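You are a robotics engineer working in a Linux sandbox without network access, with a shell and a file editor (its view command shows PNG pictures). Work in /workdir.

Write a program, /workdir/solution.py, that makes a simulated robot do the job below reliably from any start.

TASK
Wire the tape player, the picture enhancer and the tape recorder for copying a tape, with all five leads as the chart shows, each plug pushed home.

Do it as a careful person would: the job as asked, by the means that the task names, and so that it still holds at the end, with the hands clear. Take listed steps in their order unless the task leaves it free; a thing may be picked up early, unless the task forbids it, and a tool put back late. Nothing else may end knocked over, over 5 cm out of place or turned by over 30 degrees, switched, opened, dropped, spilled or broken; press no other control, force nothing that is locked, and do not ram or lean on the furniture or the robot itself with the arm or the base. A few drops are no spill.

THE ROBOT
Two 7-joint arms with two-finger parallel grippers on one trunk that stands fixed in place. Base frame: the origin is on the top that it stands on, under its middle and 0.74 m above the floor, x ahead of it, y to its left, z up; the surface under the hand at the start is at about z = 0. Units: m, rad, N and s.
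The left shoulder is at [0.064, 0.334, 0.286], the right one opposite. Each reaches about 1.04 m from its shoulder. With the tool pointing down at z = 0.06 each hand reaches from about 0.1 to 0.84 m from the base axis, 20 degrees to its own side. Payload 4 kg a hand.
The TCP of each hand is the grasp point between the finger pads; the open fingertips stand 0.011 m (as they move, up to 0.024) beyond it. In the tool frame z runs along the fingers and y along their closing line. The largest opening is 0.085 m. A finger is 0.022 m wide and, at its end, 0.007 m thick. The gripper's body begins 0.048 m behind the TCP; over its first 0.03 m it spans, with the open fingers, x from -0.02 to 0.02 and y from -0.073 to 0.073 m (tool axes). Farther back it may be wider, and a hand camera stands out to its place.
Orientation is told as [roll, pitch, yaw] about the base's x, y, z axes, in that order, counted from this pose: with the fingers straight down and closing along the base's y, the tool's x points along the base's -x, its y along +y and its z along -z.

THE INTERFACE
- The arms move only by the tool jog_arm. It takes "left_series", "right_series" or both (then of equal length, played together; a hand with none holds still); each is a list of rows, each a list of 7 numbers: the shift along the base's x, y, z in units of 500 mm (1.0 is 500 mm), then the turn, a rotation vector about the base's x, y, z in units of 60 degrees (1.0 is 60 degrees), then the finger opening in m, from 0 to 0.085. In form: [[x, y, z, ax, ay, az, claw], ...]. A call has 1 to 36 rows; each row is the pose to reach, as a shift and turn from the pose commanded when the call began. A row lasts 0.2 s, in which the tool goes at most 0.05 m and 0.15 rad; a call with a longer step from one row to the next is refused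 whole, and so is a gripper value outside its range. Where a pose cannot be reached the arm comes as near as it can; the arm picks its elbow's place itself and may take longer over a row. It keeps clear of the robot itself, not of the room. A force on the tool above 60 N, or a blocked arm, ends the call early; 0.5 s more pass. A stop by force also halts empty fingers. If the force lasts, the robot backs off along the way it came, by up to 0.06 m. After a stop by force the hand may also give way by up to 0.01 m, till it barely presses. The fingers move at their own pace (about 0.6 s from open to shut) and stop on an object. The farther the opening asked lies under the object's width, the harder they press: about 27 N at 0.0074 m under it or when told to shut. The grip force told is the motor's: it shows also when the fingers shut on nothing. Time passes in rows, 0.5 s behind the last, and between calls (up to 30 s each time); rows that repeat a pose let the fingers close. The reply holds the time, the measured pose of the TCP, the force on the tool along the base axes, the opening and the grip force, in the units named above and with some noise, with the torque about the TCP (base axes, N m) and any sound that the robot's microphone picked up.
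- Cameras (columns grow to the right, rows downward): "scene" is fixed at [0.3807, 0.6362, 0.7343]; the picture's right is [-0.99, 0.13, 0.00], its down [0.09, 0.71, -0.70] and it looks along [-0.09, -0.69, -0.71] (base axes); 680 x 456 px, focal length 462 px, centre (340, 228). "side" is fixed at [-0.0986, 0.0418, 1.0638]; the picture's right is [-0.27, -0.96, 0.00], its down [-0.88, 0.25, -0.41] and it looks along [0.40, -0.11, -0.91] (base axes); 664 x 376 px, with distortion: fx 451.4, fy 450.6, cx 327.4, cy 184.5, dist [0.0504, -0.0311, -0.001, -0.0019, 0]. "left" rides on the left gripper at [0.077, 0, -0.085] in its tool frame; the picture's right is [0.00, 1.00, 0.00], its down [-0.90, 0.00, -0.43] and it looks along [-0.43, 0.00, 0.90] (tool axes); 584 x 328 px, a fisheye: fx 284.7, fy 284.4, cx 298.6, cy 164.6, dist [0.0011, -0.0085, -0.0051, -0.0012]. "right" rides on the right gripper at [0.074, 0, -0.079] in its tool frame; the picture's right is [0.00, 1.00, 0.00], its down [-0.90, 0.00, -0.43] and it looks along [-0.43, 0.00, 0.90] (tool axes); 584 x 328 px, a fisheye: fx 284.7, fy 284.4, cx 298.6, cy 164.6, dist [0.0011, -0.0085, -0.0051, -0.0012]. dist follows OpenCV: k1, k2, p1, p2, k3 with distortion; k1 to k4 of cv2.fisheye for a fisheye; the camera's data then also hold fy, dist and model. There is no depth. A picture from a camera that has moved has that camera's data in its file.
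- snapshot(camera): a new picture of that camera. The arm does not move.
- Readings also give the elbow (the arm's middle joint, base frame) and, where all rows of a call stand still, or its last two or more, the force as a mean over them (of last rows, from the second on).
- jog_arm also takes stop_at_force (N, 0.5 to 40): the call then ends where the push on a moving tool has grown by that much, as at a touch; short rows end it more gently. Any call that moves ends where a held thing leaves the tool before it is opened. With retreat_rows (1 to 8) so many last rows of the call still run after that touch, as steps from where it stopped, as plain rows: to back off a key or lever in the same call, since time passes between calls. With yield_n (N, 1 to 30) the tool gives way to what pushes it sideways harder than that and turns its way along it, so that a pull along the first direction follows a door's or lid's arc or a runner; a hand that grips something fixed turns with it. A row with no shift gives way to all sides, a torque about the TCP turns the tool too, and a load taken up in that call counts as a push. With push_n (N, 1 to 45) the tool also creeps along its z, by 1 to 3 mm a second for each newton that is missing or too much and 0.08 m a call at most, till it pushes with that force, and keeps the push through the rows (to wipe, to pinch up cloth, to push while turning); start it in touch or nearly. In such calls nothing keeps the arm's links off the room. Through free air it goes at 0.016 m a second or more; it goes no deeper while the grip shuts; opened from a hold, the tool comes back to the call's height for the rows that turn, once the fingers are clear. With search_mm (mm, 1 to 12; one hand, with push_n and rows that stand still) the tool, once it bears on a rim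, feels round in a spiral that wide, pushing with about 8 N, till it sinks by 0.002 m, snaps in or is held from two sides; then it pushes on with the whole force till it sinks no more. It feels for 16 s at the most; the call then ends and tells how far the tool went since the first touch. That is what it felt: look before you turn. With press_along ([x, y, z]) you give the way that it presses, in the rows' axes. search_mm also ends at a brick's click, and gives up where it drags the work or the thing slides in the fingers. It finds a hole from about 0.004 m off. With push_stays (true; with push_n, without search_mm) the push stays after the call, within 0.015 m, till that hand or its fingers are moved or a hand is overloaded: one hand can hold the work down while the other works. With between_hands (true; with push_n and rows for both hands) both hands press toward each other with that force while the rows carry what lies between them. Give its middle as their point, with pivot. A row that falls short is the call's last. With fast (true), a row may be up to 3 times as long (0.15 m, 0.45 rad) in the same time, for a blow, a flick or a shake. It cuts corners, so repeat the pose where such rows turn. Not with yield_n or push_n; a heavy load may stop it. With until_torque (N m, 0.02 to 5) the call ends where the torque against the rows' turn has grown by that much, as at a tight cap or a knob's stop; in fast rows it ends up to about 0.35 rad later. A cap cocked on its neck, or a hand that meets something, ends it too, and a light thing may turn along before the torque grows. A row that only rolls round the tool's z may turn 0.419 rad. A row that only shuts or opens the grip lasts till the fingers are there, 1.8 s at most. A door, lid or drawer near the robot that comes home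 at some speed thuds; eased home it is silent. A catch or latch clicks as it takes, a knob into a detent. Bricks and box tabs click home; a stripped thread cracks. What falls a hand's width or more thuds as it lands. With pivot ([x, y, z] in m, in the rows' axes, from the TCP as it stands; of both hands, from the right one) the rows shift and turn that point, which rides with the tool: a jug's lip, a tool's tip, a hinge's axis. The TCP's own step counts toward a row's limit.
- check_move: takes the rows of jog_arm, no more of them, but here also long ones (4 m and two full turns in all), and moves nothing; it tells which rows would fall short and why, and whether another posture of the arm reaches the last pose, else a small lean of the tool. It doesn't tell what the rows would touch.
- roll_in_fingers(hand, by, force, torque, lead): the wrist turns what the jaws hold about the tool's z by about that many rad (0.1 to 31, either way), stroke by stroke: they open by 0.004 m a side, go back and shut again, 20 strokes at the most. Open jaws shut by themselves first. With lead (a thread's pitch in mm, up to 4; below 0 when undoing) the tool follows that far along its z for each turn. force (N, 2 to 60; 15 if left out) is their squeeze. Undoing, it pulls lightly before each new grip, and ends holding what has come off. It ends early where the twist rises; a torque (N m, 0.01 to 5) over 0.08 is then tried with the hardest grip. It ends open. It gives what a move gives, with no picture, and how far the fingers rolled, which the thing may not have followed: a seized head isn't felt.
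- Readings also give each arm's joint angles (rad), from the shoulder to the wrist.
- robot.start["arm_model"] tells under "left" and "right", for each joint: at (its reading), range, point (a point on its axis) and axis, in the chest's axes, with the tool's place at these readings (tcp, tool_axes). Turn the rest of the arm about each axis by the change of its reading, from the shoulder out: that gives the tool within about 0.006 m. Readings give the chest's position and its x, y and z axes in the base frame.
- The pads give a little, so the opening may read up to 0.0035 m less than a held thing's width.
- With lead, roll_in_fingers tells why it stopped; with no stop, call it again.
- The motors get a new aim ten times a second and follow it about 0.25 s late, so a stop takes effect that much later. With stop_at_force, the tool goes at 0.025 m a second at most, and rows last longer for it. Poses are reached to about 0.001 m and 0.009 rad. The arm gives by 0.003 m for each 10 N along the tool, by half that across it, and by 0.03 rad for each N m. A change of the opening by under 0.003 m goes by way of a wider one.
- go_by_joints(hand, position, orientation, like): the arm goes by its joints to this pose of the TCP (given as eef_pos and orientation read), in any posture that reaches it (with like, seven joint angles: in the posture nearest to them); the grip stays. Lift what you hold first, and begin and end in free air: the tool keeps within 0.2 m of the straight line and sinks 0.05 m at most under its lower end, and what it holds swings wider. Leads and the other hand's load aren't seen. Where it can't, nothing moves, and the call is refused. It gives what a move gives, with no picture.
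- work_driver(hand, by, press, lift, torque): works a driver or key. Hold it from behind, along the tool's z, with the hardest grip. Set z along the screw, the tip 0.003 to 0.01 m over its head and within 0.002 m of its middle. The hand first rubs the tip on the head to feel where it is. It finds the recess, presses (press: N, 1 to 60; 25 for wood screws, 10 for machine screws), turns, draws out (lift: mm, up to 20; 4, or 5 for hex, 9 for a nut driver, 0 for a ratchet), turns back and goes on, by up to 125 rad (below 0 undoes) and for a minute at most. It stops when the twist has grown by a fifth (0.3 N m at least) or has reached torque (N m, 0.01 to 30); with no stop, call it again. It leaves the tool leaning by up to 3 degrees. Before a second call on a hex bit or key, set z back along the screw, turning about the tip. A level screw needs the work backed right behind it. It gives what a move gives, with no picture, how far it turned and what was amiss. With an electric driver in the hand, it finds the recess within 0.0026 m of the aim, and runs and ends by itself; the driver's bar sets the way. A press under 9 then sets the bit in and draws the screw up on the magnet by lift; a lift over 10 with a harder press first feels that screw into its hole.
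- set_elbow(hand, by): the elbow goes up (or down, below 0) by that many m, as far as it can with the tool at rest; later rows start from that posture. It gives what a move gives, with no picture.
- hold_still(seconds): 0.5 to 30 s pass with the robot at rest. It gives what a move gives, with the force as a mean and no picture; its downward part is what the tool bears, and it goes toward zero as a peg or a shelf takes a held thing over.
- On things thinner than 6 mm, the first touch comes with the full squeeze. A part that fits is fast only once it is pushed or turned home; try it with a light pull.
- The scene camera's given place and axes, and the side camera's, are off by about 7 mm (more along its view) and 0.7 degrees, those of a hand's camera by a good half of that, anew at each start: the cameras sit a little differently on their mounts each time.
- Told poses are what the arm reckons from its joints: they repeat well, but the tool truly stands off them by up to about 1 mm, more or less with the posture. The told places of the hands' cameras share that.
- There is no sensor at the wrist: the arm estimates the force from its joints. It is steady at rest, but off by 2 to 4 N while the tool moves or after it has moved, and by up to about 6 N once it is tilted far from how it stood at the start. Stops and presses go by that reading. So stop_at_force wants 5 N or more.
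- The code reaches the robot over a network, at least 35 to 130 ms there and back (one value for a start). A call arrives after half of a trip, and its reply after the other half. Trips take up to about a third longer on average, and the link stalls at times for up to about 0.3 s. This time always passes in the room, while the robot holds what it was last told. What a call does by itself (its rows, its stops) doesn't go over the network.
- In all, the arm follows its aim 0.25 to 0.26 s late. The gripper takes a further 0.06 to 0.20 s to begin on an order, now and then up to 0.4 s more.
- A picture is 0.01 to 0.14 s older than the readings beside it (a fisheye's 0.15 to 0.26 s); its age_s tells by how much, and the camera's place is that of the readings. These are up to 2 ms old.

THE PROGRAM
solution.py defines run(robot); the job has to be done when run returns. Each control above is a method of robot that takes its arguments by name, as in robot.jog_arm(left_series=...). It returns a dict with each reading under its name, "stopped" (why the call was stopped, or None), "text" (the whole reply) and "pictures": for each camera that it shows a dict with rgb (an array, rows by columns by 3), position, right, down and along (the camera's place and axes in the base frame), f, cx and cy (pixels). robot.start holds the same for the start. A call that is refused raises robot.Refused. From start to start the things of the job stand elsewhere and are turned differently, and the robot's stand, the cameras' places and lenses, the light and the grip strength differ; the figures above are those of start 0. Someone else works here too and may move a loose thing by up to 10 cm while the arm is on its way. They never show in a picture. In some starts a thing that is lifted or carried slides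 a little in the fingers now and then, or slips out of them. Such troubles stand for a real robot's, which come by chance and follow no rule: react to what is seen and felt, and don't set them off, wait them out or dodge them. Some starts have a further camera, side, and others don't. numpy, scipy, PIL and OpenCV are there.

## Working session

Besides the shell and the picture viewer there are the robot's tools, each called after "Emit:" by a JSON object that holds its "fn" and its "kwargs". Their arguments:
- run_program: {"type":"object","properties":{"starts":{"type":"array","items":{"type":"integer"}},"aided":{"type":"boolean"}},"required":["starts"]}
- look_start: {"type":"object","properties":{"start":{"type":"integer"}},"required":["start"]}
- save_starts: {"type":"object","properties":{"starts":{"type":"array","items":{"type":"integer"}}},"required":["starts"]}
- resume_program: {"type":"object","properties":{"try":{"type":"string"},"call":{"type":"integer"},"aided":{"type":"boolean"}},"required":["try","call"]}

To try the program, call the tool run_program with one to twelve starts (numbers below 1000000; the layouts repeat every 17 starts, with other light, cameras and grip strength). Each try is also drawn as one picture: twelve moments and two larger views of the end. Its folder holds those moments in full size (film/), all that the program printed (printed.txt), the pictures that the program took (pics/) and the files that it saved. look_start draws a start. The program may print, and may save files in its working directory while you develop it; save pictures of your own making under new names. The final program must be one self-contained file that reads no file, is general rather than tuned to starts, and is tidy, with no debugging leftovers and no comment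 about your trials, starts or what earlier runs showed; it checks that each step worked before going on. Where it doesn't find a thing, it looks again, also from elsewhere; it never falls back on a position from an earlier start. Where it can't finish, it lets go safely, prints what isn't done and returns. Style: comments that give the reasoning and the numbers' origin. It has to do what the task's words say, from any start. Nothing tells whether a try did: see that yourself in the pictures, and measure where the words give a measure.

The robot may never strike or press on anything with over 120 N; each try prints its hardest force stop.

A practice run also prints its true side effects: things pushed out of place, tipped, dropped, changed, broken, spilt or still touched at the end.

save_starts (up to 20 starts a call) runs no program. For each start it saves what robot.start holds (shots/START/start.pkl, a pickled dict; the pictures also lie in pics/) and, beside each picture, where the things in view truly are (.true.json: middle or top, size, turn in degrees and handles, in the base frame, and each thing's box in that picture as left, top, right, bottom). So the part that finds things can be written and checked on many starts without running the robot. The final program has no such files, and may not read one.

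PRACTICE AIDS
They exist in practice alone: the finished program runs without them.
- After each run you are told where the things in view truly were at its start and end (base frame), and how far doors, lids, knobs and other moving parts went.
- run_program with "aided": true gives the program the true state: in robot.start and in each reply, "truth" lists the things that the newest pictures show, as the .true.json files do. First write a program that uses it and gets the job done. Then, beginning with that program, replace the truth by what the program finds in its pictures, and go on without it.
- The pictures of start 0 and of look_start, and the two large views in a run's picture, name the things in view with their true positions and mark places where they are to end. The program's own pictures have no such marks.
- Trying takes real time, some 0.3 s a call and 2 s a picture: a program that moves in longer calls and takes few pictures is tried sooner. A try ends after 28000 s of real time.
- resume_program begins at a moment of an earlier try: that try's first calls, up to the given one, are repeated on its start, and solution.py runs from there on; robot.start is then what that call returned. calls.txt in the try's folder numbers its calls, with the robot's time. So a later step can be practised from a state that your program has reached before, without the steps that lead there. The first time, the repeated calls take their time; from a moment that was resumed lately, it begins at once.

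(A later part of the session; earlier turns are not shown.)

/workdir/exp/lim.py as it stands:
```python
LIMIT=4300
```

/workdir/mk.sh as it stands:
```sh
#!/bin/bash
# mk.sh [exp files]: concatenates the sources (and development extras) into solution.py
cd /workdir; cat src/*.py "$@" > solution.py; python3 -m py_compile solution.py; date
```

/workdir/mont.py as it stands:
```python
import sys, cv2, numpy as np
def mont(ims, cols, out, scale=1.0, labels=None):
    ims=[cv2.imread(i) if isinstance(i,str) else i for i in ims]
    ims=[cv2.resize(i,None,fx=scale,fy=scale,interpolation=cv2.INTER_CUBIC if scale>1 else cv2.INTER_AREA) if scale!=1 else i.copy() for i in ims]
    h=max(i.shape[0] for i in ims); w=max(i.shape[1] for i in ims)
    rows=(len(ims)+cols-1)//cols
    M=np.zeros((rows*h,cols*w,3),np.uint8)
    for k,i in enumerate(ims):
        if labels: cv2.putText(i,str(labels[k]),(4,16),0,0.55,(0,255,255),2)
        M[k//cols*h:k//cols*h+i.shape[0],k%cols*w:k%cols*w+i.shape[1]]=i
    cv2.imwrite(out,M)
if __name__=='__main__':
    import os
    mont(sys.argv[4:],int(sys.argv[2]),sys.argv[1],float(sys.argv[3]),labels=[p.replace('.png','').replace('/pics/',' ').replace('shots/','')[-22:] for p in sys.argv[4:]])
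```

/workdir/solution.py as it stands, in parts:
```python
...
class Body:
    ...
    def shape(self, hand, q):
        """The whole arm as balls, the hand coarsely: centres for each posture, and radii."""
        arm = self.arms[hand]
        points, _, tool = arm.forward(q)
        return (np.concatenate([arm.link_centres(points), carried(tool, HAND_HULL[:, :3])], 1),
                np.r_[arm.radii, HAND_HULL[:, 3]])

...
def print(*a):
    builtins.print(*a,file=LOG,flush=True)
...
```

Emit:
{"fn": "resume_program", "kwargs": {"try": "052_start542", "call": 304, "aided": true}}

```text
start 542: the program crashed; ended at 689 s after 0 calls; force stops 0; side effects: none; picture: runs/057_start542/film.png
truly, at the start (base frame, m): yellow lead middle [0.33, 0.181, 0.002]; yellow plug middle [0.327, 0.353, 0.007], turned 5.0 degrees; yellow plug middle [0.334, 0.009, 0.007], turned 6.0 degrees; green lead middle [0.26, -0.286, 0.002]; green plug middle [0.241, -0.117, 0.007], turned 8.0 degrees; green plug middle [0.277, -0.455, 0.007], turned 4.0 degrees; white lead middle [0.276, -0.061, 0.003]; white plug middle [0.282, 0.268, 0.006], turned 171.0 degrees; white plug middle [0.285, -0.391, 0.006], turned 3.0 degrees; red lead middle [0.263, -0.152, 0.003]; red plug middle [0.293, 0.176, 0.006], turned -2.0 degrees; red plug middle [0.237, -0.473, 0.006], turned -167.0 degrees; blue lead middle [0.216, -0.016, 0.002]; blue plug middle [0.238, 0.387, 0.007], turned 5.0 degrees; blue plug middle [0.194, -0.42, 0.006], turned -2.0 degrees; tape recorder middle [0.441, -0.286, 0.038], turned -91.0 degrees
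truly, at the end (base frame, m): yellow lead middle [0.377, 0.054, 0.157]; yellow plug middle [0.388, 0.101, 0.091], turned -115.0 degrees; yellow plug middle [0.409, -0.03, 0.075], turned 88.0 degrees; green lead middle [0.388, -0.172, 0.099]; green plug middle [0.421, -0.089, 0.074], turned -108.0 degrees; green plug middle [0.39, -0.21, 0.089], turned 175.0 degrees; white lead middle [0.323, -0.172, 0.055]; white plug middle [0.389, -0.259, 0.089], turned 119.0 degrees; white plug middle [0.265, -0.352, 0.006], turned 50.0 degrees; red lead middle [0.364, -0.053, 0.09]; red plug middle [0.388, 0.15, 0.089], turned -42.0 degrees; red plug middle [0.288, -0.339, 0.011], turned 96.0 degrees; blue lead middle [0.216, -0.016, 0.002]; blue plug middle [0.238, 0.387, 0.007], turned 6.0 degrees; blue plug middle [0.193, -0.42, 0.007], turned 1.0 degrees; tape recorder middle [0.441, -0.286, 0.038], turned -91.0 degrees
^^^^^^^^^^^^^^^
  File "<frozen runpy>", line 294, in run_path
  File "<frozen runpy>", line 98, in _run_module_code
  File "<frozen runpy>", line 88, in _run_code
  File "solution.py", line 2550, in <module>
    AM={"left": {"at": [0.33406, 0.38868, -0.34575, 1.30428, 0.12881, 1.46992, 2.47243], "range": [[-3.05433, 3.05433], [-2.19911, 2.19911], [-3.05433, 3.05433], [0.03491, 2.53073], [-3.05433, 3.05433], [-2.04204, 2.04204], [-3.05433, 3.05433]], "point": [[0.06, 0.33, -0.1283], [0.0618, 0.3351, 0.0], [0.1392, 0.315, 0.1947], [0.2106, 0.2838, 0.3902], [0.3694, 0.1502, 0.3702], [0.452, 0.0847, 0.3596], [0.4519, 0.0844, 0.1921]], "axis": [[0.0, 0.0, -1.0], [0.328, 0.9447, 0.0], [0.3579, -0.1243, 0.9254], [0.6048, 0.7859, -0.1284], [0.7805, -0.617, -0.1001], [0.6201, 0.7845, -0.0005], [0.0002, -0.0008, -1.0]], "slides": [false, false, false, false, false, false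, false], "tcp": [0.452, 0.0843, 0.0501], "tool_axes": [[-1.0, -0.0003, -0.0002], [-0.0003, 1.0, -0.0008], [0.0002, -0.0008, -1.0]]}, "right": {"at": [-0.73304, 0.61575, -1.45194, 1.53641, 0.61174, 1.52908, 2.42112], "range": [[-3.05433, 3.05433], [-2.19911, 2.19911], [-3.05433, 3.05433], [0.03491, 2.53073], [-3.05433, 3.05433], [-2.04204, 2.04204], [-3.05433, 3.05433]], "point": [[0.06, -0.33, -0.1283], [0.0564, -0.334, 0.0], [0.1424, -0.42, 0.1718], [0.2294, -0.4973, 0.3472], [0.3825, -0.3558, 0.3424], [0.4619, -0.2859, 0.3381], [0.462, -0.2856, 0.1707]], "axis": [[0.0, 0.0, 1.0], [0.6691, 0.7432, 0.0], [-0.4292, 0.3864, -0.8164], [-0.523, 0.6305, 0.5735], [-0.7507, -0.6594, 0.0404], [-0.66, 0.7513, -0.0004], [-0.0013, -0.0006, 1.0]], "slides": [false, false, false, false, false, false, false], "tcp": [0.4622, -0.2855, 0.0286], "tool_axes": [[-1.0, -0.0004, -0.0013], [-0.0004, 1.0, 0.0006], [0.0013, 0.0006, -1.0]]}}
                                                                                                                                                                                                                                                                                                                                                                                                                                                                                                                                                                                                                                                 ^^^^^
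NameError: name 'false' is not defined. Did you mean: 'False'?
```

```bash
cd /workdir && sed -i 's/false/False/g' exp/r4.py && ./mk.sh exp/dev.py exp/lim.py exp/r4.py
```

```text
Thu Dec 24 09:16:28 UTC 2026
```

Emit:
{"fn": "resume_program", "kwargs": {"try": "052_start542", "call": 304, "aided": true}}

```text
start 542: the program ran to its end; ended at 1310 s after 313 calls; force stops 0; side effects: none; picture: runs/058_start542/film.png
truly, at the start (base frame, m): yellow lead middle [0.33, 0.181, 0.002]; yellow plug middle [0.327, 0.353, 0.007], turned 5.0 degrees; yellow plug middle [0.334, 0.009, 0.007], turned 6.0 degrees; green lead middle [0.26, -0.286, 0.002]; green plug middle [0.241, -0.117, 0.007], turned 8.0 degrees; green plug middle [0.277, -0.455, 0.007], turned 4.0 degrees; white lead middle [0.276, -0.061, 0.003]; white plug middle [0.282, 0.268, 0.006], turned 171.0 degrees; white plug middle [0.285, -0.391, 0.006], turned 3.0 degrees; red lead middle [0.263, -0.152, 0.003]; red plug middle [0.293, 0.176, 0.006], turned -2.0 degrees; red plug middle [0.237, -0.473, 0.006], turned -167.0 degrees; blue lead middle [0.216, -0.016, 0.002]; blue plug middle [0.238, 0.387, 0.007], turned 5.0 degrees; blue plug middle [0.194, -0.42, 0.006], turned -2.0 degrees; tape recorder middle [0.441, -0.286, 0.038], turned -91.0 degrees
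truly, at the end (base frame, m): yellow lead middle [0.368, 0.055, 0.12]; yellow plug middle [0.388, 0.1, 0.09], turned -115.0 degrees; yellow plug middle [0.409, -0.031, 0.074], turned 88.0 degrees; green lead middle [0.391, -0.176, 0.099]; green plug middle [0.421, -0.09, 0.074], turned -108.0 degrees; green plug middle [0.39, -0.21, 0.089], turned 175.0 degrees; white lead middle [0.367, -0.005, 0.07]; white plug middle [0.389, -0.259, 0.089], turned 119.0 degrees; white plug middle [0.387, 0.2, 0.089], turned -133.0 degrees; red lead middle [0.382, -0.043, 0.119]; red plug middle [0.387, 0.15, 0.09], turned -42.0 degrees; red plug middle [0.387, -0.31, 0.089], turned -6.0 degrees; blue lead middle [0.349, -0.051, 0.076]; blue plug middle [0.387, 0.25, 0.087], turned -116.0 degrees; blue plug middle [0.386, -0.36, 0.087], turned -158.0 degrees
seated 10 tries [0, 0, 0, 0, 0, 0, 1, 1, 1, 1] wall 890
```

```bash
cd /workdir && ./mk.sh; d=$(ls -d runs/* | tail -1); echo $d; grep -E "^==|PRESS|REVIEW|UNPIN|Setback|DRAGGED|pop|Error" $d/log.txt | cut -c1-110
```

```text
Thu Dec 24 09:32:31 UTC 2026
runs/058_start542
 REVIEW #45 enhancer
  seated 6 snaps 6 pops 0
 REVIEW #48 player
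  seated 6 snaps 6 pops 0
 REVIEW #51 recorder
  seated 6 snaps 6 pops 0
 PRESS #54 ('enhancer', 'IN')
 PRESS #63 ('enhancer', 'OUT')
 PRESS #73 ('player', 'VIDEO OUT')
 PRESS #82 ('recorder', 'VIDEO IN')
 UNPIN #91 ('player', 'SOUND 2')
 UNPIN #133 ('recorder', 'SOUND 1')
== #170 t960 white ('player', 'SOUND 1') 1
 PRESS #210 ('recorder', 'SOUND 1')
== #218 t1085 red ('recorder', 'SOUND 2') 1
 PRESS #241 ('player', 'SOUND 2')
== #251 t1164 blue ('player', 'PAUSE') 1
== #272 t1217 blue ('recorder', 'PAUSE') 1
 REVIEW #296 enhancer
  seated 10 snaps 10 pops 0
 REVIEW #300 player
  seated 10 snaps 10 pops 0
 REVIEW #303 recorder
  seated 10 snaps 10 pops 0
```

```bash
cd /workdir && ./mk.sh && tail -3 solution.py && awk 'length>100' solution.py | wc -l && grep -n -i -E "truth|pickle|open\(|debug" solution.py; cp solution.py old/solution_059.py; cp -r src old/src_059
```

```text
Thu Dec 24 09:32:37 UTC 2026
        print(f"Not done: the {LEAD_OF[device, label]} lead is not in the {device}'s {label}.")
    if not undone:
        print("All ten plugs are home.")
0
```

Emit:
{"fn": "run_program", "kwargs": {"starts": [555,556,557,558,559,560,561,562,563,564,565,566]}}

```text
start 555: the program ran to its end; ended at 658 s after 288 calls; force stops 0; side effects: none; picture: runs/059_start555/film.png
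truly, at the start (base frame, m): yellow lead middle [0.371, 0.212, 0.002]; yellow plug middle [0.363, 0.383, 0.007], turned 6.0 degrees; yellow plug middle [0.38, 0.04, 0.007], turned 8.0 degrees; green lead middle [0.346, -0.175, 0.002]; green plug middle [0.338, -0.004, 0.007], turned 9.0 degrees; green plug middle [0.355, -0.347, 0.007], turned 7.0 degrees; white lead middle [0.309, 0.059, 0.002]; white plug middle [0.292, 0.39, 0.007], turned 17.0 degrees; white plug middle [0.325, -0.272, 0.006], turned 4.0 degrees; red lead middle [0.219, 0.01, 0.002]; red plug middle [0.164, 0.336, 0.007], turned 13.0 degrees; red plug middle [0.282, -0.315, 0.007], turned 6.0 degrees; blue lead middle [0.252, -0.109, 0.003]; blue plug middle [0.21, 0.275, 0.006], turned 31.0 degrees; blue plug middle [0.202, -0.503, 0.006], turned 176.0 degrees; tape recorder middle [0.488, -0.252, 0.038], turned -90.0 degrees
truly, at the end (base frame, m): yellow lead middle [0.456, 0.072, 0.169]; yellow plug middle [0.46, 0.151, 0.089], turned -43.0 degrees; yellow plug middle [0.465, 0.015, 0.074], turned 72.0 degrees; green lead middle [0.44, -0.104, 0.169]; green plug middle [0.466, -0.045, 0.075], turned 76.0 degrees; green plug middle [0.435, -0.177, 0.089], turned -82.0 degrees; white lead middle [0.415, 0.012, 0.078]; white plug middle [0.459, 0.251, 0.089], turned -92.0 degrees; white plug middle [0.435, -0.227, 0.089], turned -56.0 degrees; red lead middle [0.404, -0.032, 0.073]; red plug middle [0.459, 0.201, 0.089], turned -98.0 degrees; red plug middle [0.436, -0.277, 0.089], turned -108.0 degrees; blue lead middle [0.405, -0.02, 0.071]; blue plug middle [0.459, 0.301, 0.087], turned -79.0 degrees; blue plug middle [0.436, -0.327, 0.087], turned -61.0 degrees
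Setback: the fingers are 0.0 mm apart, which is no proper hold.
All ten plugs are home.

start 556: the program ran to its end; ended at 772 s after 331 calls; force stops 0; side effects: none; picture: runs/059_start556/film.png
truly, at the start (base frame, m): yellow lead middle [0.363, 0.226, 0.002]; yellow plug middle [0.353, 0.397, 0.007], turned 7.0 degrees; yellow plug middle [0.373, 0.054, 0.007], turned 8.0 degrees; green lead middle [0.388, -0.181, 0.002]; green plug middle [0.393, -0.009, 0.007], turned 3.0 degrees; green plug middle [0.382, -0.352, 0.007], turned 2.0 degrees; white lead middle [0.318, 0.107, 0.002]; white plug middle [0.312, 0.438, 0.007], turned 8.0 degrees; white plug middle [0.325, -0.225, 0.006], turned 2.0 degrees; red lead middle [0.221, 0.012, 0.003]; red plug middle [0.258, 0.341, 0.006], turned -4.0 degrees; red plug middle [0.192, -0.317, 0.006], turned 177.0 degrees; blue lead middle [0.2, -0.066, 0.002]; blue plug middle [0.136, 0.328, 0.007], turned 12.0 degrees; blue plug middle [0.225, -0.457, 0.006], turned -14.0 degrees; tape recorder middle [0.509, -0.233, 0.038], turned -94.0 degrees
truly, at the end (base frame, m): yellow lead middle [0.448, 0.076, 0.169]; yellow plug middle [0.465, 0.145, 0.089], turned -100.0 degrees; yellow plug middle [0.462, 0.036, 0.074], turned 104.0 degrees; green lead middle [0.446, -0.087, 0.168]; green plug middle [0.462, -0.024, 0.074], turned -62.0 degrees; green plug middle [0.461, -0.155, 0.089], turned 103.0 degrees; white lead middle [0.423, 0.026, 0.077]; white plug middle [0.465, 0.245, 0.089], turned -86.0 degrees; white plug middle [0.458, -0.204, 0.089], turned -74.0 degrees; red lead middle [0.418, -0.024, 0.078]; red plug middle [0.465, 0.195, 0.089], turned -83.0 degrees; red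 plug middle [0.454, -0.254, 0.089], turned 165.0 degrees; blue lead middle [0.412, -0.006, 0.069]; blue plug middle [0.465, 0.295, 0.087], turned -118.0 degrees; blue plug middle [0.451, -0.305, 0.087], turned -91.0 degrees
All ten plugs are home.

start 557: the program ran to its end; ended at 850 s after 376 calls; force stops 0; side effects: none; picture: runs/059_start557/film.png
truly, at the start (base frame, m): yellow lead middle [0.32, 0.084, 0.007]; yellow plug middle [0.342, 0.254, 0.006], turned -7.0 degrees; yellow plug middle [0.284, -0.084, 0.007], turned 170.0 degrees; green lead middle [0.334, -0.156, 0.004]; green plug middle [0.288, 0.009, 0.006], turned 19.0 degrees; green plug middle [0.364, -0.325, 0.006], turned -171.0 degrees; white lead middle [0.364, -0.101, 0.003]; white plug middle [0.293, 0.223, 0.006], turned 7.0 degrees; white plug middle [0.423, -0.426, 0.007], turned 50.0 degrees; red lead middle [0.335, 0.074, 0.002]; red plug middle [0.383, 0.4, 0.007], turned -5.0 degrees; red plug middle [0.28, -0.25, 0.007], turned 173.0 degrees; blue lead middle [0.269, 0.023, 0.002]; blue plug middle [0.264, 0.427, 0.007], turned 8.0 degrees; blue plug middle [0.275, -0.381, 0.006], turned 2.0 degrees; tape recorder middle [0.5, -0.255, 0.038], turned -90.0 degrees
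truly, at the end (base frame, m): yellow lead middle [0.462, 0.059, 0.168]; yellow plug middle [0.442, 0.142, 0.089], turned -44.0 degrees; yellow plug middle [0.475, 0.014, 0.074], turned -177.0 degrees; green lead middle [0.455, -0.109, 0.169]; green plug middle [0.475, -0.046, 0.074], turned 18.0 degrees; green plug middle [0.452, -0.185, 0.089], turned -66.0 degrees; white lead middle [0.453, -0.01, 0.127]; white plug middle [0.452, 0.241, 0.089], turned -140.0 degrees; white plug middle [0.454, -0.235, 0.089], turned 58.0 degrees; red lead middle [0.439, -0.033, 0.103]; red plug middle [0.447, 0.192, 0.089], turned -22.0 degrees; red plug middle [0.458, -0.285, 0.089], turned -119.0 degrees; blue lead middle [0.421, -0.02, 0.087]; blue plug middle [0.457, 0.291, 0.087], turned -109.0 degrees; blue plug middle [0.461, -0.335, 0.087], turned -129.0 degrees
Setback: the fingers are 0.0 mm apart, which is no proper hold.
All ten plugs are home.

start 558: the program ran to its end; ended at 717 s after 310 calls; force stops 0; side effects: none; picture: runs/059_start558/film.png
truly, at the start (base frame, m): yellow lead middle [0.304, 0.319, 0.002]; yellow plug middle [0.315, 0.491, 0.007], turned -1.0 degrees; yellow plug middle [0.292, 0.148, 0.007], turned 1.0 degrees; green lead middle [0.306, -0.152, 0.002]; green plug middle [0.352, 0.013, 0.007], turned -10.0 degrees; green plug middle [0.261, -0.318, 0.007], turned -12.0 degrees; white lead middle [0.255, 0.18, 0.002]; white plug middle [0.262, 0.511, 0.007], turned 6.0 degrees; white plug middle [0.248, -0.152, 0.006], turned 0.0 degrees; red lead middle [0.231, 0.006, 0.002]; red plug middle [0.238, 0.337, 0.007], turned 1.0 degrees; red plug middle [0.224, -0.326, 0.007], turned 6.0 degrees; blue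 lead middle [0.188, 0.019, 0.002]; blue plug middle [0.234, 0.42, 0.007], turned 2.0 degrees; blue plug middle [0.142, -0.382, 0.006], turned -6.0 degrees; tape player middle [0.46, 0.318, 0.038], turned -89.0 degrees
truly, at the end (base frame, m): yellow lead middle [0.461, 0.191, 0.128]; yellow plug middle [0.409, 0.242, 0.089], turned 24.0 degrees; yellow plug middle [0.437, 0.107, 0.074], turned -86.0 degrees; green lead middle [0.437, -0.017, 0.17]; green plug middle [0.451, 0.049, 0.074], turned -103.0 degrees; green plug middle [0.411, -0.085, 0.089], turned -116.0 degrees; white lead middle [0.388, 0.104, 0.078]; white plug middle [0.407, 0.341, 0.089], turned -70.0 degrees; white plug middle [0.412, -0.134, 0.089], turned -138.0 degrees; red lead middle [0.373, 0.05, 0.082]; red plug middle [0.408, 0.291, 0.089], turned -104.0 degrees; red plug middle [0.413, -0.184, 0.089], turned 146.0 degrees; blue lead middle [0.373, 0.077, 0.073]; blue plug middle [0.406, 0.391, 0.087], turned -96.0 degrees; blue plug middle [0.414, -0.235, 0.087], turned -153.0 degrees
Setback: the arm has no room for that move.
All ten plugs are home.

start 559: the program ran to its end; ended at 896 s after 390 calls; force stops 0; side effects: none; picture: runs/059_start559/film.png
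truly, at the start (base frame, m): yellow lead middle [0.33, 0.181, 0.002]; yellow plug middle [0.327, 0.353, 0.007], turned 5.0 degrees; yellow plug middle [0.334, 0.009, 0.007], turned 6.0 degrees; green lead middle [0.26, -0.286, 0.002]; green plug middle [0.241, -0.117, 0.007], turned 8.0 degrees; green plug middle [0.277, -0.455, 0.007], turned 4.0 degrees; white lead middle [0.276, -0.061, 0.003]; white plug middle [0.282, 0.268, 0.006], turned 171.0 degrees; white plug middle [0.285, -0.391, 0.006], turned 3.0 degrees; red lead middle [0.263, -0.152, 0.003]; red plug middle [0.293, 0.176, 0.006], turned -2.0 degrees; red plug middle [0.237, -0.473, 0.006], turned -167.0 degrees; blue lead middle [0.216, -0.016, 0.002]; blue plug middle [0.238, 0.387, 0.007], turned 5.0 degrees; blue plug middle [0.194, -0.42, 0.006], turned -2.0 degrees; tape recorder middle [0.441, -0.286, 0.038], turned -91.0 degrees
truly, at the end (base frame, m): yellow lead middle [0.384, 0.023, 0.168]; yellow plug middle [0.388, 0.1, 0.09], turned -115.0 degrees; yellow plug middle [0.409, -0.031, 0.074], turned 41.0 degrees; green lead middle [0.422, -0.179, 0.104]; green plug middle [0.421, -0.089, 0.074], turned -68.0 degrees; green plug middle [0.39, -0.21, 0.089], turned 175.0 degrees; white lead middle [0.367, -0.016, 0.118]; white plug middle [0.387, 0.2, 0.089], turned -84.0 degrees; white plug middle [0.388, -0.259, 0.089], turned -91.0 degrees; red lead middle [0.385, -0.095, 0.109]; red plug middle [0.387, 0.15, 0.089], turned -94.0 degrees; red plug middle [0.387, -0.31, 0.089], turned 137.0 degrees; blue lead middle [0.35, -0.052, 0.076]; blue plug middle [0.387, 0.25, 0.087], turned -109.0 degrees; blue plug middle [0.386, -0.36, 0.087], turned -151.0 degrees
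All ten plugs are home.

start 560: the program ran to its end; ended at 832 s after 394 calls; force stops 0; side effects: none; picture: runs/059_start560/film.png
truly, at the start (base frame, m): yellow lead middle [0.362, 0.202, 0.002]; yellow plug middle [0.372, 0.374, 0.007], turned 0.0 degrees; yellow plug middle [0.353, 0.031, 0.007], turned 2.0 degrees; green lead middle [0.36, -0.263, 0.002]; green plug middle [0.376, -0.092, 0.007], turned 0.0 degrees; green plug middle [0.344, -0.434, 0.007], turned -2.0 degrees; white lead middle [0.421, 0.119, 0.002]; white plug middle [0.448, 0.45, 0.007], turned 174.0 degrees; white plug middle [0.394, -0.211, 0.006], turned -3.0 degrees; red lead middle [0.249, 0.045, 0.002]; red plug middle [0.296, 0.372, 0.006], turned -11.0 degrees; red plug middle [0.192, -0.278, 0.007], turned 173.0 degrees; blue lead middle [0.238, -0.08, 0.003]; blue plug middle [0.219, 0.312, 0.007], turned 160.0 degrees; blue plug middle [0.299, -0.472, 0.006], turned 6.0 degrees; tape recorder middle [0.517, -0.256, 0.038], turned -89.0 degrees
truly, at the end (base frame, m): yellow lead middle [0.473, 0.081, 0.168]; yellow plug middle [0.479, 0.169, 0.089], turned -107.0 degrees; yellow plug middle [0.477, 0.012, 0.074], turned 164.0 degrees; green lead middle [0.453, -0.111, 0.169]; green plug middle [0.474, -0.048, 0.074], turned 98.0 degrees; green plug middle [0.464, -0.181, 0.09], turned -71.0 degrees; white lead middle [0.445, 0.025, 0.09]; white plug middle [0.494, 0.268, 0.089], turned -103.0 degrees; white plug middle [0.464, -0.231, 0.089], turned 174.0 degrees; red lead middle [0.433, -0.028, 0.079]; red plug middle [0.487, 0.218, 0.089], turned -81.0 degrees; red plug middle [0.464, -0.281, 0.089], turned -72.0 degrees; blue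 lead middle [0.438, -0.004, 0.087]; blue plug middle [0.502, 0.317, 0.087], turned 113.0 degrees; blue plug middle [0.465, -0.331, 0.087], turned 73.0 degrees
All ten plugs are home.

start 561: the program ran to its end; ended at 992 s after 395 calls; force stops 0; side effects: none; picture: runs/059_start561/film.png
truly, at the start (base frame, m): yellow lead middle [0.275, 0.15, 0.002]; yellow plug middle [0.28, 0.322, 0.007], turned 2.0 degrees; yellow plug middle [0.271, -0.022, 0.007], turned 3.0 degrees; green lead middle [0.323, -0.346, 0.002]; green plug middle [0.272, -0.182, 0.007], turned -168.0 degrees; green plug middle [0.374, -0.51, 0.007], turned 22.0 degrees; white lead middle [0.183, -0.064, 0.002]; white plug middle [0.169, 0.261, 0.006], turned -179.0 degrees; white plug middle [0.196, -0.389, 0.006], turned -7.0 degrees; red lead middle [0.197, -0.066, 0.003]; red plug middle [0.224, 0.264, 0.007], turned 58.0 degrees; red plug middle [0.165, -0.395, 0.007], turned -7.0 degrees; blue lead middle [0.15, -0.168, 0.003]; blue plug middle [0.09, 0.23, 0.006], turned 8.0 degrees; blue plug middle [0.204, -0.567, 0.006], turned -173.0 degrees; wiring chart middle [0.578, -0.094, 0.186], turned -88.0 degrees
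truly, at the end (base frame, m): yellow lead middle [0.349, -0.033, 0.172]; yellow plug middle [0.36, 0.034, 0.09], turned -127.0 degrees; yellow plug middle [0.357, -0.083, 0.074], turned 170.0 degrees; green lead middle [0.376, -0.21, 0.168]; green plug middle [0.358, -0.143, 0.074], turned -73.0 degrees; green plug middle [0.371, -0.282, 0.089], turned -76.0 degrees; white lead middle [0.321, -0.099, 0.072]; white plug middle [0.355, 0.134, 0.089], turned -140.0 degrees; white plug middle [0.382, -0.33, 0.089], turned -59.0 degrees; red lead middle [0.326, -0.141, 0.078]; red plug middle [0.357, 0.084, 0.089], turned -123.0 degrees; red plug middle [0.393, -0.379, 0.089], turned -166.0 degrees; blue lead middle [0.325, -0.13, 0.074]; blue plug middle [0.352, 0.184, 0.087], turned -125.0 degrees; blue plug middle [0.403, -0.428, 0.087], turned -109.0 degrees
All ten plugs are home.

start 562: the program ran to its end; ended at 712 s after 300 calls; force stops 0; side effects: none; picture: runs/059_start562/film.png
truly, at the start (base frame, m): yellow lead middle [0.269, 0.042, 0.002]; yellow plug middle [0.292, 0.213, 0.007], turned 167.0 degrees; yellow plug middle [0.246, -0.128, 0.007], turned -6.0 degrees; green lead middle [0.293, -0.271, 0.002]; green plug middle [0.301, -0.099, 0.007], turned 3.0 degrees; green plug middle [0.285, -0.442, 0.007], turned 1.0 degrees; white lead middle [0.297, 0.014, 0.002]; white plug middle [0.333, 0.343, 0.006], turned 174.0 degrees; white plug middle [0.252, -0.315, 0.006], turned -7.0 degrees; red lead middle [0.212, -0.041, 0.002]; red plug middle [0.24, 0.29, 0.007], turned 0.0 degrees; red plug middle [0.153, -0.365, 0.007], turned -20.0 degrees; blue lead middle [0.237, -0.061, 0.002]; blue plug middle [0.288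, 0.34, 0.007], turned 5.0 degrees; blue plug middle [0.186, -0.461, 0.006], turned -10.0 degrees; wiring chart middle [0.63, -0.065, 0.186], turned -90.0 degrees
truly, at the end (base frame, m): yellow lead middle [0.396, 0.002, 0.17]; yellow plug middle [0.413, 0.077, 0.09], turned -116.0 degrees; yellow plug middle [0.396, -0.037, 0.074], turned -176.0 degrees; green lead middle [0.392, -0.15, 0.172]; green plug middle [0.397, -0.097, 0.074], turned 125.0 degrees; green plug middle [0.409, -0.211, 0.089], turned -76.0 degrees; white lead middle [0.373, -0.033, 0.093]; white plug middle [0.403, 0.176, 0.089], turned -103.0 degrees; white plug middle [0.409, -0.261, 0.089], turned -1.0 degrees; red lead middle [0.359, -0.084, 0.076]; red plug middle [0.408, 0.127, 0.089], turned -104.0 degrees; red plug middle [0.409, -0.31, 0.089], turned -134.0 degrees; blue lead middle [0.352, -0.065, 0.074]; blue plug middle [0.398, 0.226, 0.087], turned -102.0 degrees; blue plug middle [0.409, -0.36, 0.087], turned -141.0 degrees
All ten plugs are home.

start 563: the program ran to its end; ended at 945 s after 387 calls; force stops 0; side effects: none; picture: runs/059_start563/film.png
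truly, at the start (base frame, m): yellow lead middle [0.29, 0.216, 0.002]; yellow plug middle [0.274, 0.387, 0.007], turned 9.0 degrees; yellow plug middle [0.306, 0.045, 0.007], turned 10.0 degrees; green lead middle [0.267, -0.177, 0.002]; green plug middle [0.256, -0.005, 0.007], turned 9.0 degrees; green plug middle [0.277, -0.348, 0.007], turned 7.0 degrees; white lead middle [0.202, 0.007, 0.002]; white plug middle [0.198, 0.339, 0.007], turned 8.0 degrees; white plug middle [0.205, -0.324, 0.006], turned 2.0 degrees; red lead middle [0.227, 0.082, 0.002]; red plug middle [0.215, 0.414, 0.007], turned 5.0 degrees; red plug middle [0.239, -0.249, 0.007], turned 10.0 degrees; blue lead middle [0.157, 0.026, 0.002]; blue plug middle [0.144, 0.43, 0.007], turned 10.0 degrees; blue plug middle [0.17, -0.378, 0.006], turned 3.0 degrees; tape player middle [0.411, 0.254, 0.038], turned -86.0 degrees
truly, at the end (base frame, m): yellow lead middle [0.386, 0.076, 0.111]; yellow plug middle [0.388, 0.176, 0.089], turned -107.0 degrees; yellow plug middle [0.368, 0.051, 0.075], turned 77.0 degrees; green lead middle [0.331, -0.08, 0.138]; green plug middle [0.38, -0.008, 0.074], turned 139.0 degrees; green plug middle [0.369, -0.121, 0.089], turned -80.0 degrees; white lead middle [0.335, 0.048, 0.076]; white plug middle [0.381, 0.276, 0.089], turned -20.0 degrees; white plug middle [0.37, -0.171, 0.089], turned -73.0 degrees; red lead middle [0.338, 0.015, 0.085]; red plug middle [0.384, 0.227, 0.089], turned -124.0 degrees; red plug middle [0.372, -0.221, 0.089], turned -171.0 degrees; blue lead middle [0.32, 0.037, 0.072]; blue plug middle [0.377, 0.326, 0.087], turned -128.0 degrees; blue plug middle [0.372, -0.271, 0.087], turned 164.0 degrees
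All ten plugs are home.

start 564: the program ran to its end; ended at 1070 s after 497 calls; force stops 0; side effects: none; picture: runs/059_start564/film.png
truly, at the start (base frame, m): yellow lead middle [0.404, 0.018, 0.031]; yellow plug middle [0.348, 0.167, 0.007], turned -167.0 degrees; yellow plug middle [0.527, -0.07, 0.067], turned 73.0 degrees; green lead middle [0.408, -0.378, 0.002]; green plug middle [0.39, -0.209, 0.007], turned 4.0 degrees; green plug middle [0.451, -0.544, 0.006], turned 19.0 degrees; white lead middle [0.315, -0.039, 0.002]; white plug middle [0.298, 0.293, 0.007], turned 11.0 degrees; white plug middle [0.335, -0.37, 0.006], turned 5.0 degrees; red lead middle [0.254, -0.216, 0.002]; red plug middle [0.195, 0.11, 0.007], turned 12.0 degrees; red plug middle [0.312, -0.543, 0.007], turned 18.0 degrees; blue lead middle [0.365, -0.258, 0.004]; blue plug middle [0.322, 0.11, 0.008], turned -76.0 degrees; blue plug middle [0.36, -0.656, 0.007], turned 6.0 degrees; wiring chart middle [0.68, -0.078, 0.186], turned -90.0 degrees
truly, at the end (base frame, m): yellow lead middle [0.421, -0.019, 0.098]; yellow plug middle [0.456, 0.028, 0.089], turned -131.0 degrees; yellow plug middle [0.465, -0.085, 0.074], turned -170.0 degrees; green lead middle [0.461, -0.235, 0.122]; green plug middle [0.465, -0.145, 0.074], turned 45.0 degrees; green plug middle [0.456, -0.269, 0.089], turned -49.0 degrees; white lead middle [0.408, -0.093, 0.075]; white plug middle [0.458, 0.127, 0.089], turned -98.0 degrees; white plug middle [0.461, -0.318, 0.09], turned -56.0 degrees; red lead middle [0.408, -0.145, 0.078]; red plug middle [0.457, 0.077, 0.089], turned -115.0 degrees; red plug middle [0.467, -0.369, 0.09], turned -89.0 degrees;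 blue lead middle [0.416, -0.133, 0.076]; blue plug middle [0.459, 0.177, 0.087], turned -67.0 degrees; blue plug middle [0.473, -0.418, 0.087], turned -169.0 degrees
Setback: the plug did not snap in.
Setback: the arm has no room for that move.
All ten plugs are home.

start 565: the program ran to its end; ended at 747 s after 316 calls; force stops 0; side effects: none; picture: runs/059_start565/film.png
truly, at the start (base frame, m): yellow lead middle [0.375, 0.257, 0.002]; yellow plug middle [0.374, 0.428, 0.007], turned 4.0 degrees; yellow plug middle [0.376, 0.085, 0.007], turned 5.0 degrees; green lead middle [0.338, -0.253, 0.002]; green plug middle [0.354, -0.082, 0.007], turned 1.0 degrees; green plug middle [0.322, -0.423, 0.007], turned 1.0 degrees; white lead middle [0.308, 0.075, 0.003]; white plug middle [0.311, 0.404, 0.006], turned 2.0 degrees; white plug middle [0.232, -0.242, 0.007], turned 152.0 degrees; red lead middle [0.313, -0.016, 0.003]; red plug middle [0.295, 0.312, 0.006], turned 5.0 degrees; red plug middle [0.352, -0.342, 0.007], turned -151.0 degrees; blue lead middle [0.235, 0.015, 0.002]; blue plug middle [0.211, 0.418, 0.007], turned 12.0 degrees; blue plug middle [0.259, -0.389, 0.006], turned 5.0 degrees; tape player middle [0.499, 0.231, 0.038], turned -88.0 degrees
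truly, at the end (base frame, m): yellow lead middle [0.46, 0.116, 0.114]; yellow plug middle [0.449, 0.154, 0.089], turned -101.0 degrees; yellow plug middle [0.478, 0.02, 0.074], turned 90.0 degrees; green lead middle [0.444, -0.119, 0.108]; green plug middle [0.483, -0.04, 0.074], turned 160.0 degrees; green plug middle [0.47, -0.161, 0.089], turned -72.0 degrees; white lead middle [0.433, 0.023, 0.087]; white plug middle [0.445, 0.254, 0.089], turned -4.0 degrees; white plug middle [0.471, -0.211, 0.089], turned -109.0 degrees; red lead middle [0.425, -0.029, 0.078]; red plug middle [0.447, 0.204, 0.089], turned -58.0 degrees; red plug middle [0.472, -0.261, 0.089], turned -119.0 degrees; blue lead middle [0.416, -0.007, 0.07]; blue plug middle [0.443, 0.304, 0.087], turned -86.0 degrees; blue plug middle [0.473, -0.311, 0.087], turned -104.0 degrees
All ten plugs are home.

start 566: the program ran to its end; ended at 887 s after 392 calls; force stops 0; side effects: none; picture: runs/059_start566/film.png
truly, at the start (base frame, m): yellow lead middle [0.35, 0.235, 0.002]; yellow plug middle [0.339, 0.407, 0.007], turned 7.0 degrees; yellow plug middle [0.362, 0.064, 0.007], turned 12.0 degrees; green lead middle [0.298, -0.154, 0.007]; green plug middle [0.382, -0.014, 0.006], turned 141.0 degrees; green plug middle [0.314, -0.309, 0.006], turned 27.0 degrees; white lead middle [0.341, 0.084, 0.007]; white plug middle [0.299, 0.387, 0.006], turned -2.0 degrees; white plug middle [0.256, -0.189, 0.008], turned -89.0 degrees; red lead middle [0.315, -0.13, 0.002]; red plug middle [0.283, 0.2, 0.006], turned 4.0 degrees; red plug middle [0.348, -0.459, 0.007], turned 10.0 degrees; blue lead middle [0.24, -0.088, 0.002]; blue plug middle [0.276, 0.315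, 0.007], turned 3.0 degrees; blue plug middle [0.203, -0.49, 0.006], turned -4.0 degrees; tape recorder middle [0.506, -0.247, 0.038], turned -91.0 degrees
truly, at the end (base frame, m): yellow lead middle [0.449, 0.058, 0.103]; yellow plug middle [0.451, 0.133, 0.089], turned -105.0 degrees; yellow plug middle [0.475, 0.009, 0.074], turned -123.0 degrees; green lead middle [0.44, -0.117, 0.091]; green plug middle [0.475, -0.051, 0.074], turned -57.0 degrees; green plug middle [0.455, -0.171, 0.089], turned 39.0 degrees; white lead middle [0.433, 0.024, 0.116]; white plug middle [0.454, 0.233, 0.089], turned -170.0 degrees; white plug middle [0.454, -0.222, 0.09], turned -11.0 degrees; red lead middle [0.421, -0.052, 0.08]; red plug middle [0.453, 0.183, 0.089], turned 74.0 degrees; red plug middle [0.452, -0.271, 0.089], turned 115.0 degrees; blue lead middle [0.403, -0.017, 0.072]; blue plug middle [0.456, 0.283, 0.087], turned -121.0 degrees; blue plug middle [0.451, -0.321, 0.087], turned -112.0 degrees
Setback: the plug is not where it was measured.
All ten plugs are home.
```

```bash
cd /workdir && cmp solution.py old/solution_059.py && cmp solution.py runs/059_start555/solution.py && echo final-in-place; python3 - <<'E'
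import glob,cv2
from mont import mont
D=sorted(glob.glob('runs/059_*')); ims=[cv2.imread(sorted(glob.glob(d+'/film/*.png'))[-1]) for d in D]
print(ims[0].shape)
mont([cv2.resize(i,(600,int(600*i.shape[0]/i.shape[1]))) for i in ims],3,'tmp/a.png',1,labels=[d[-3:] for d in D])
E
```

```text
final-in-place
(400, 640, 3)
```

View /workdir/tmp/a.png

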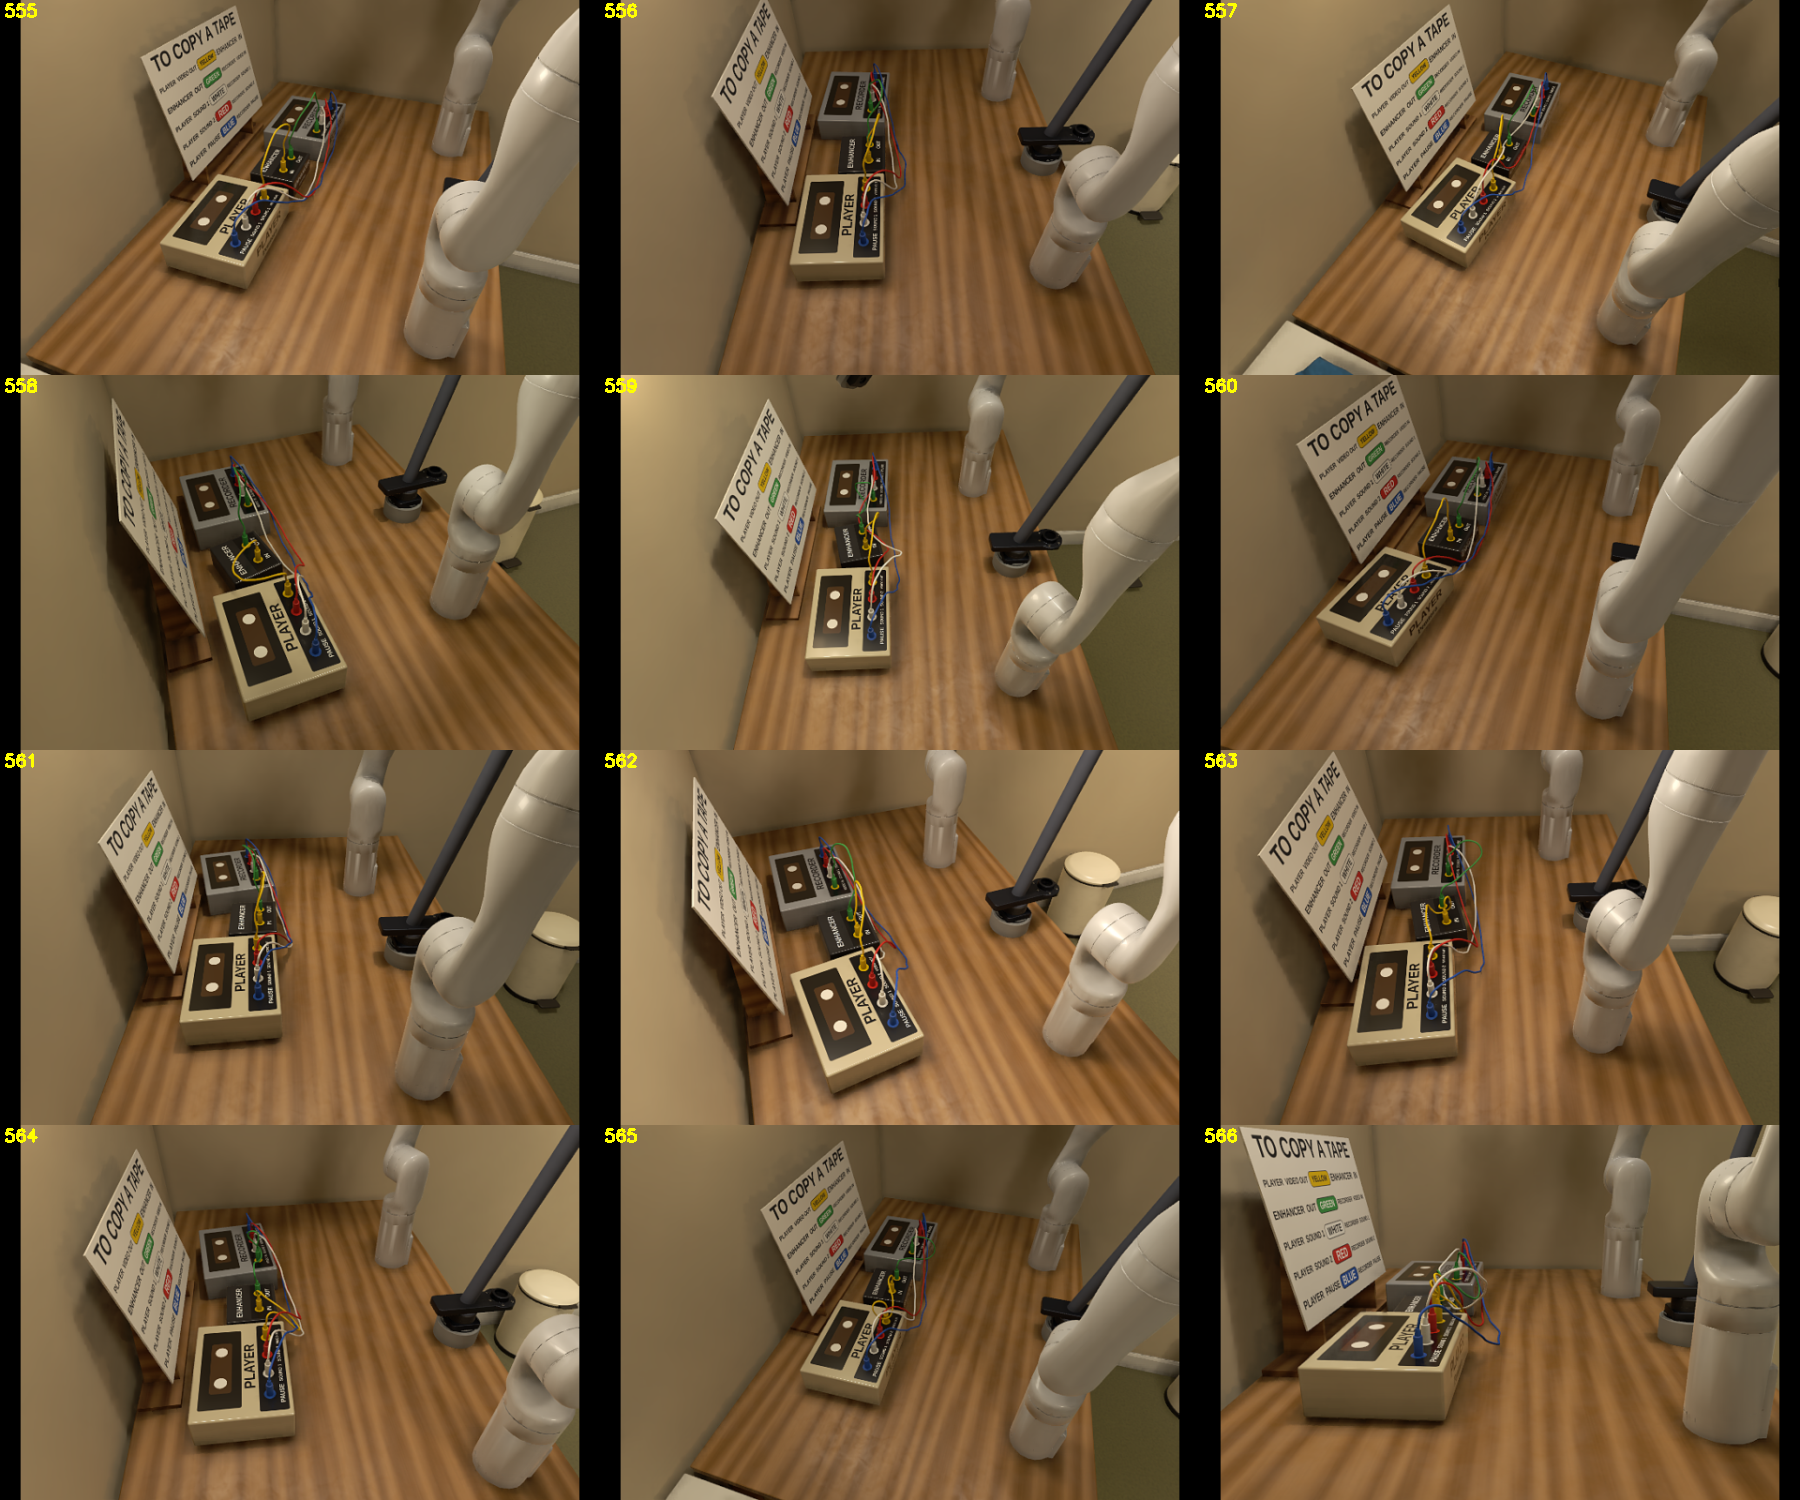

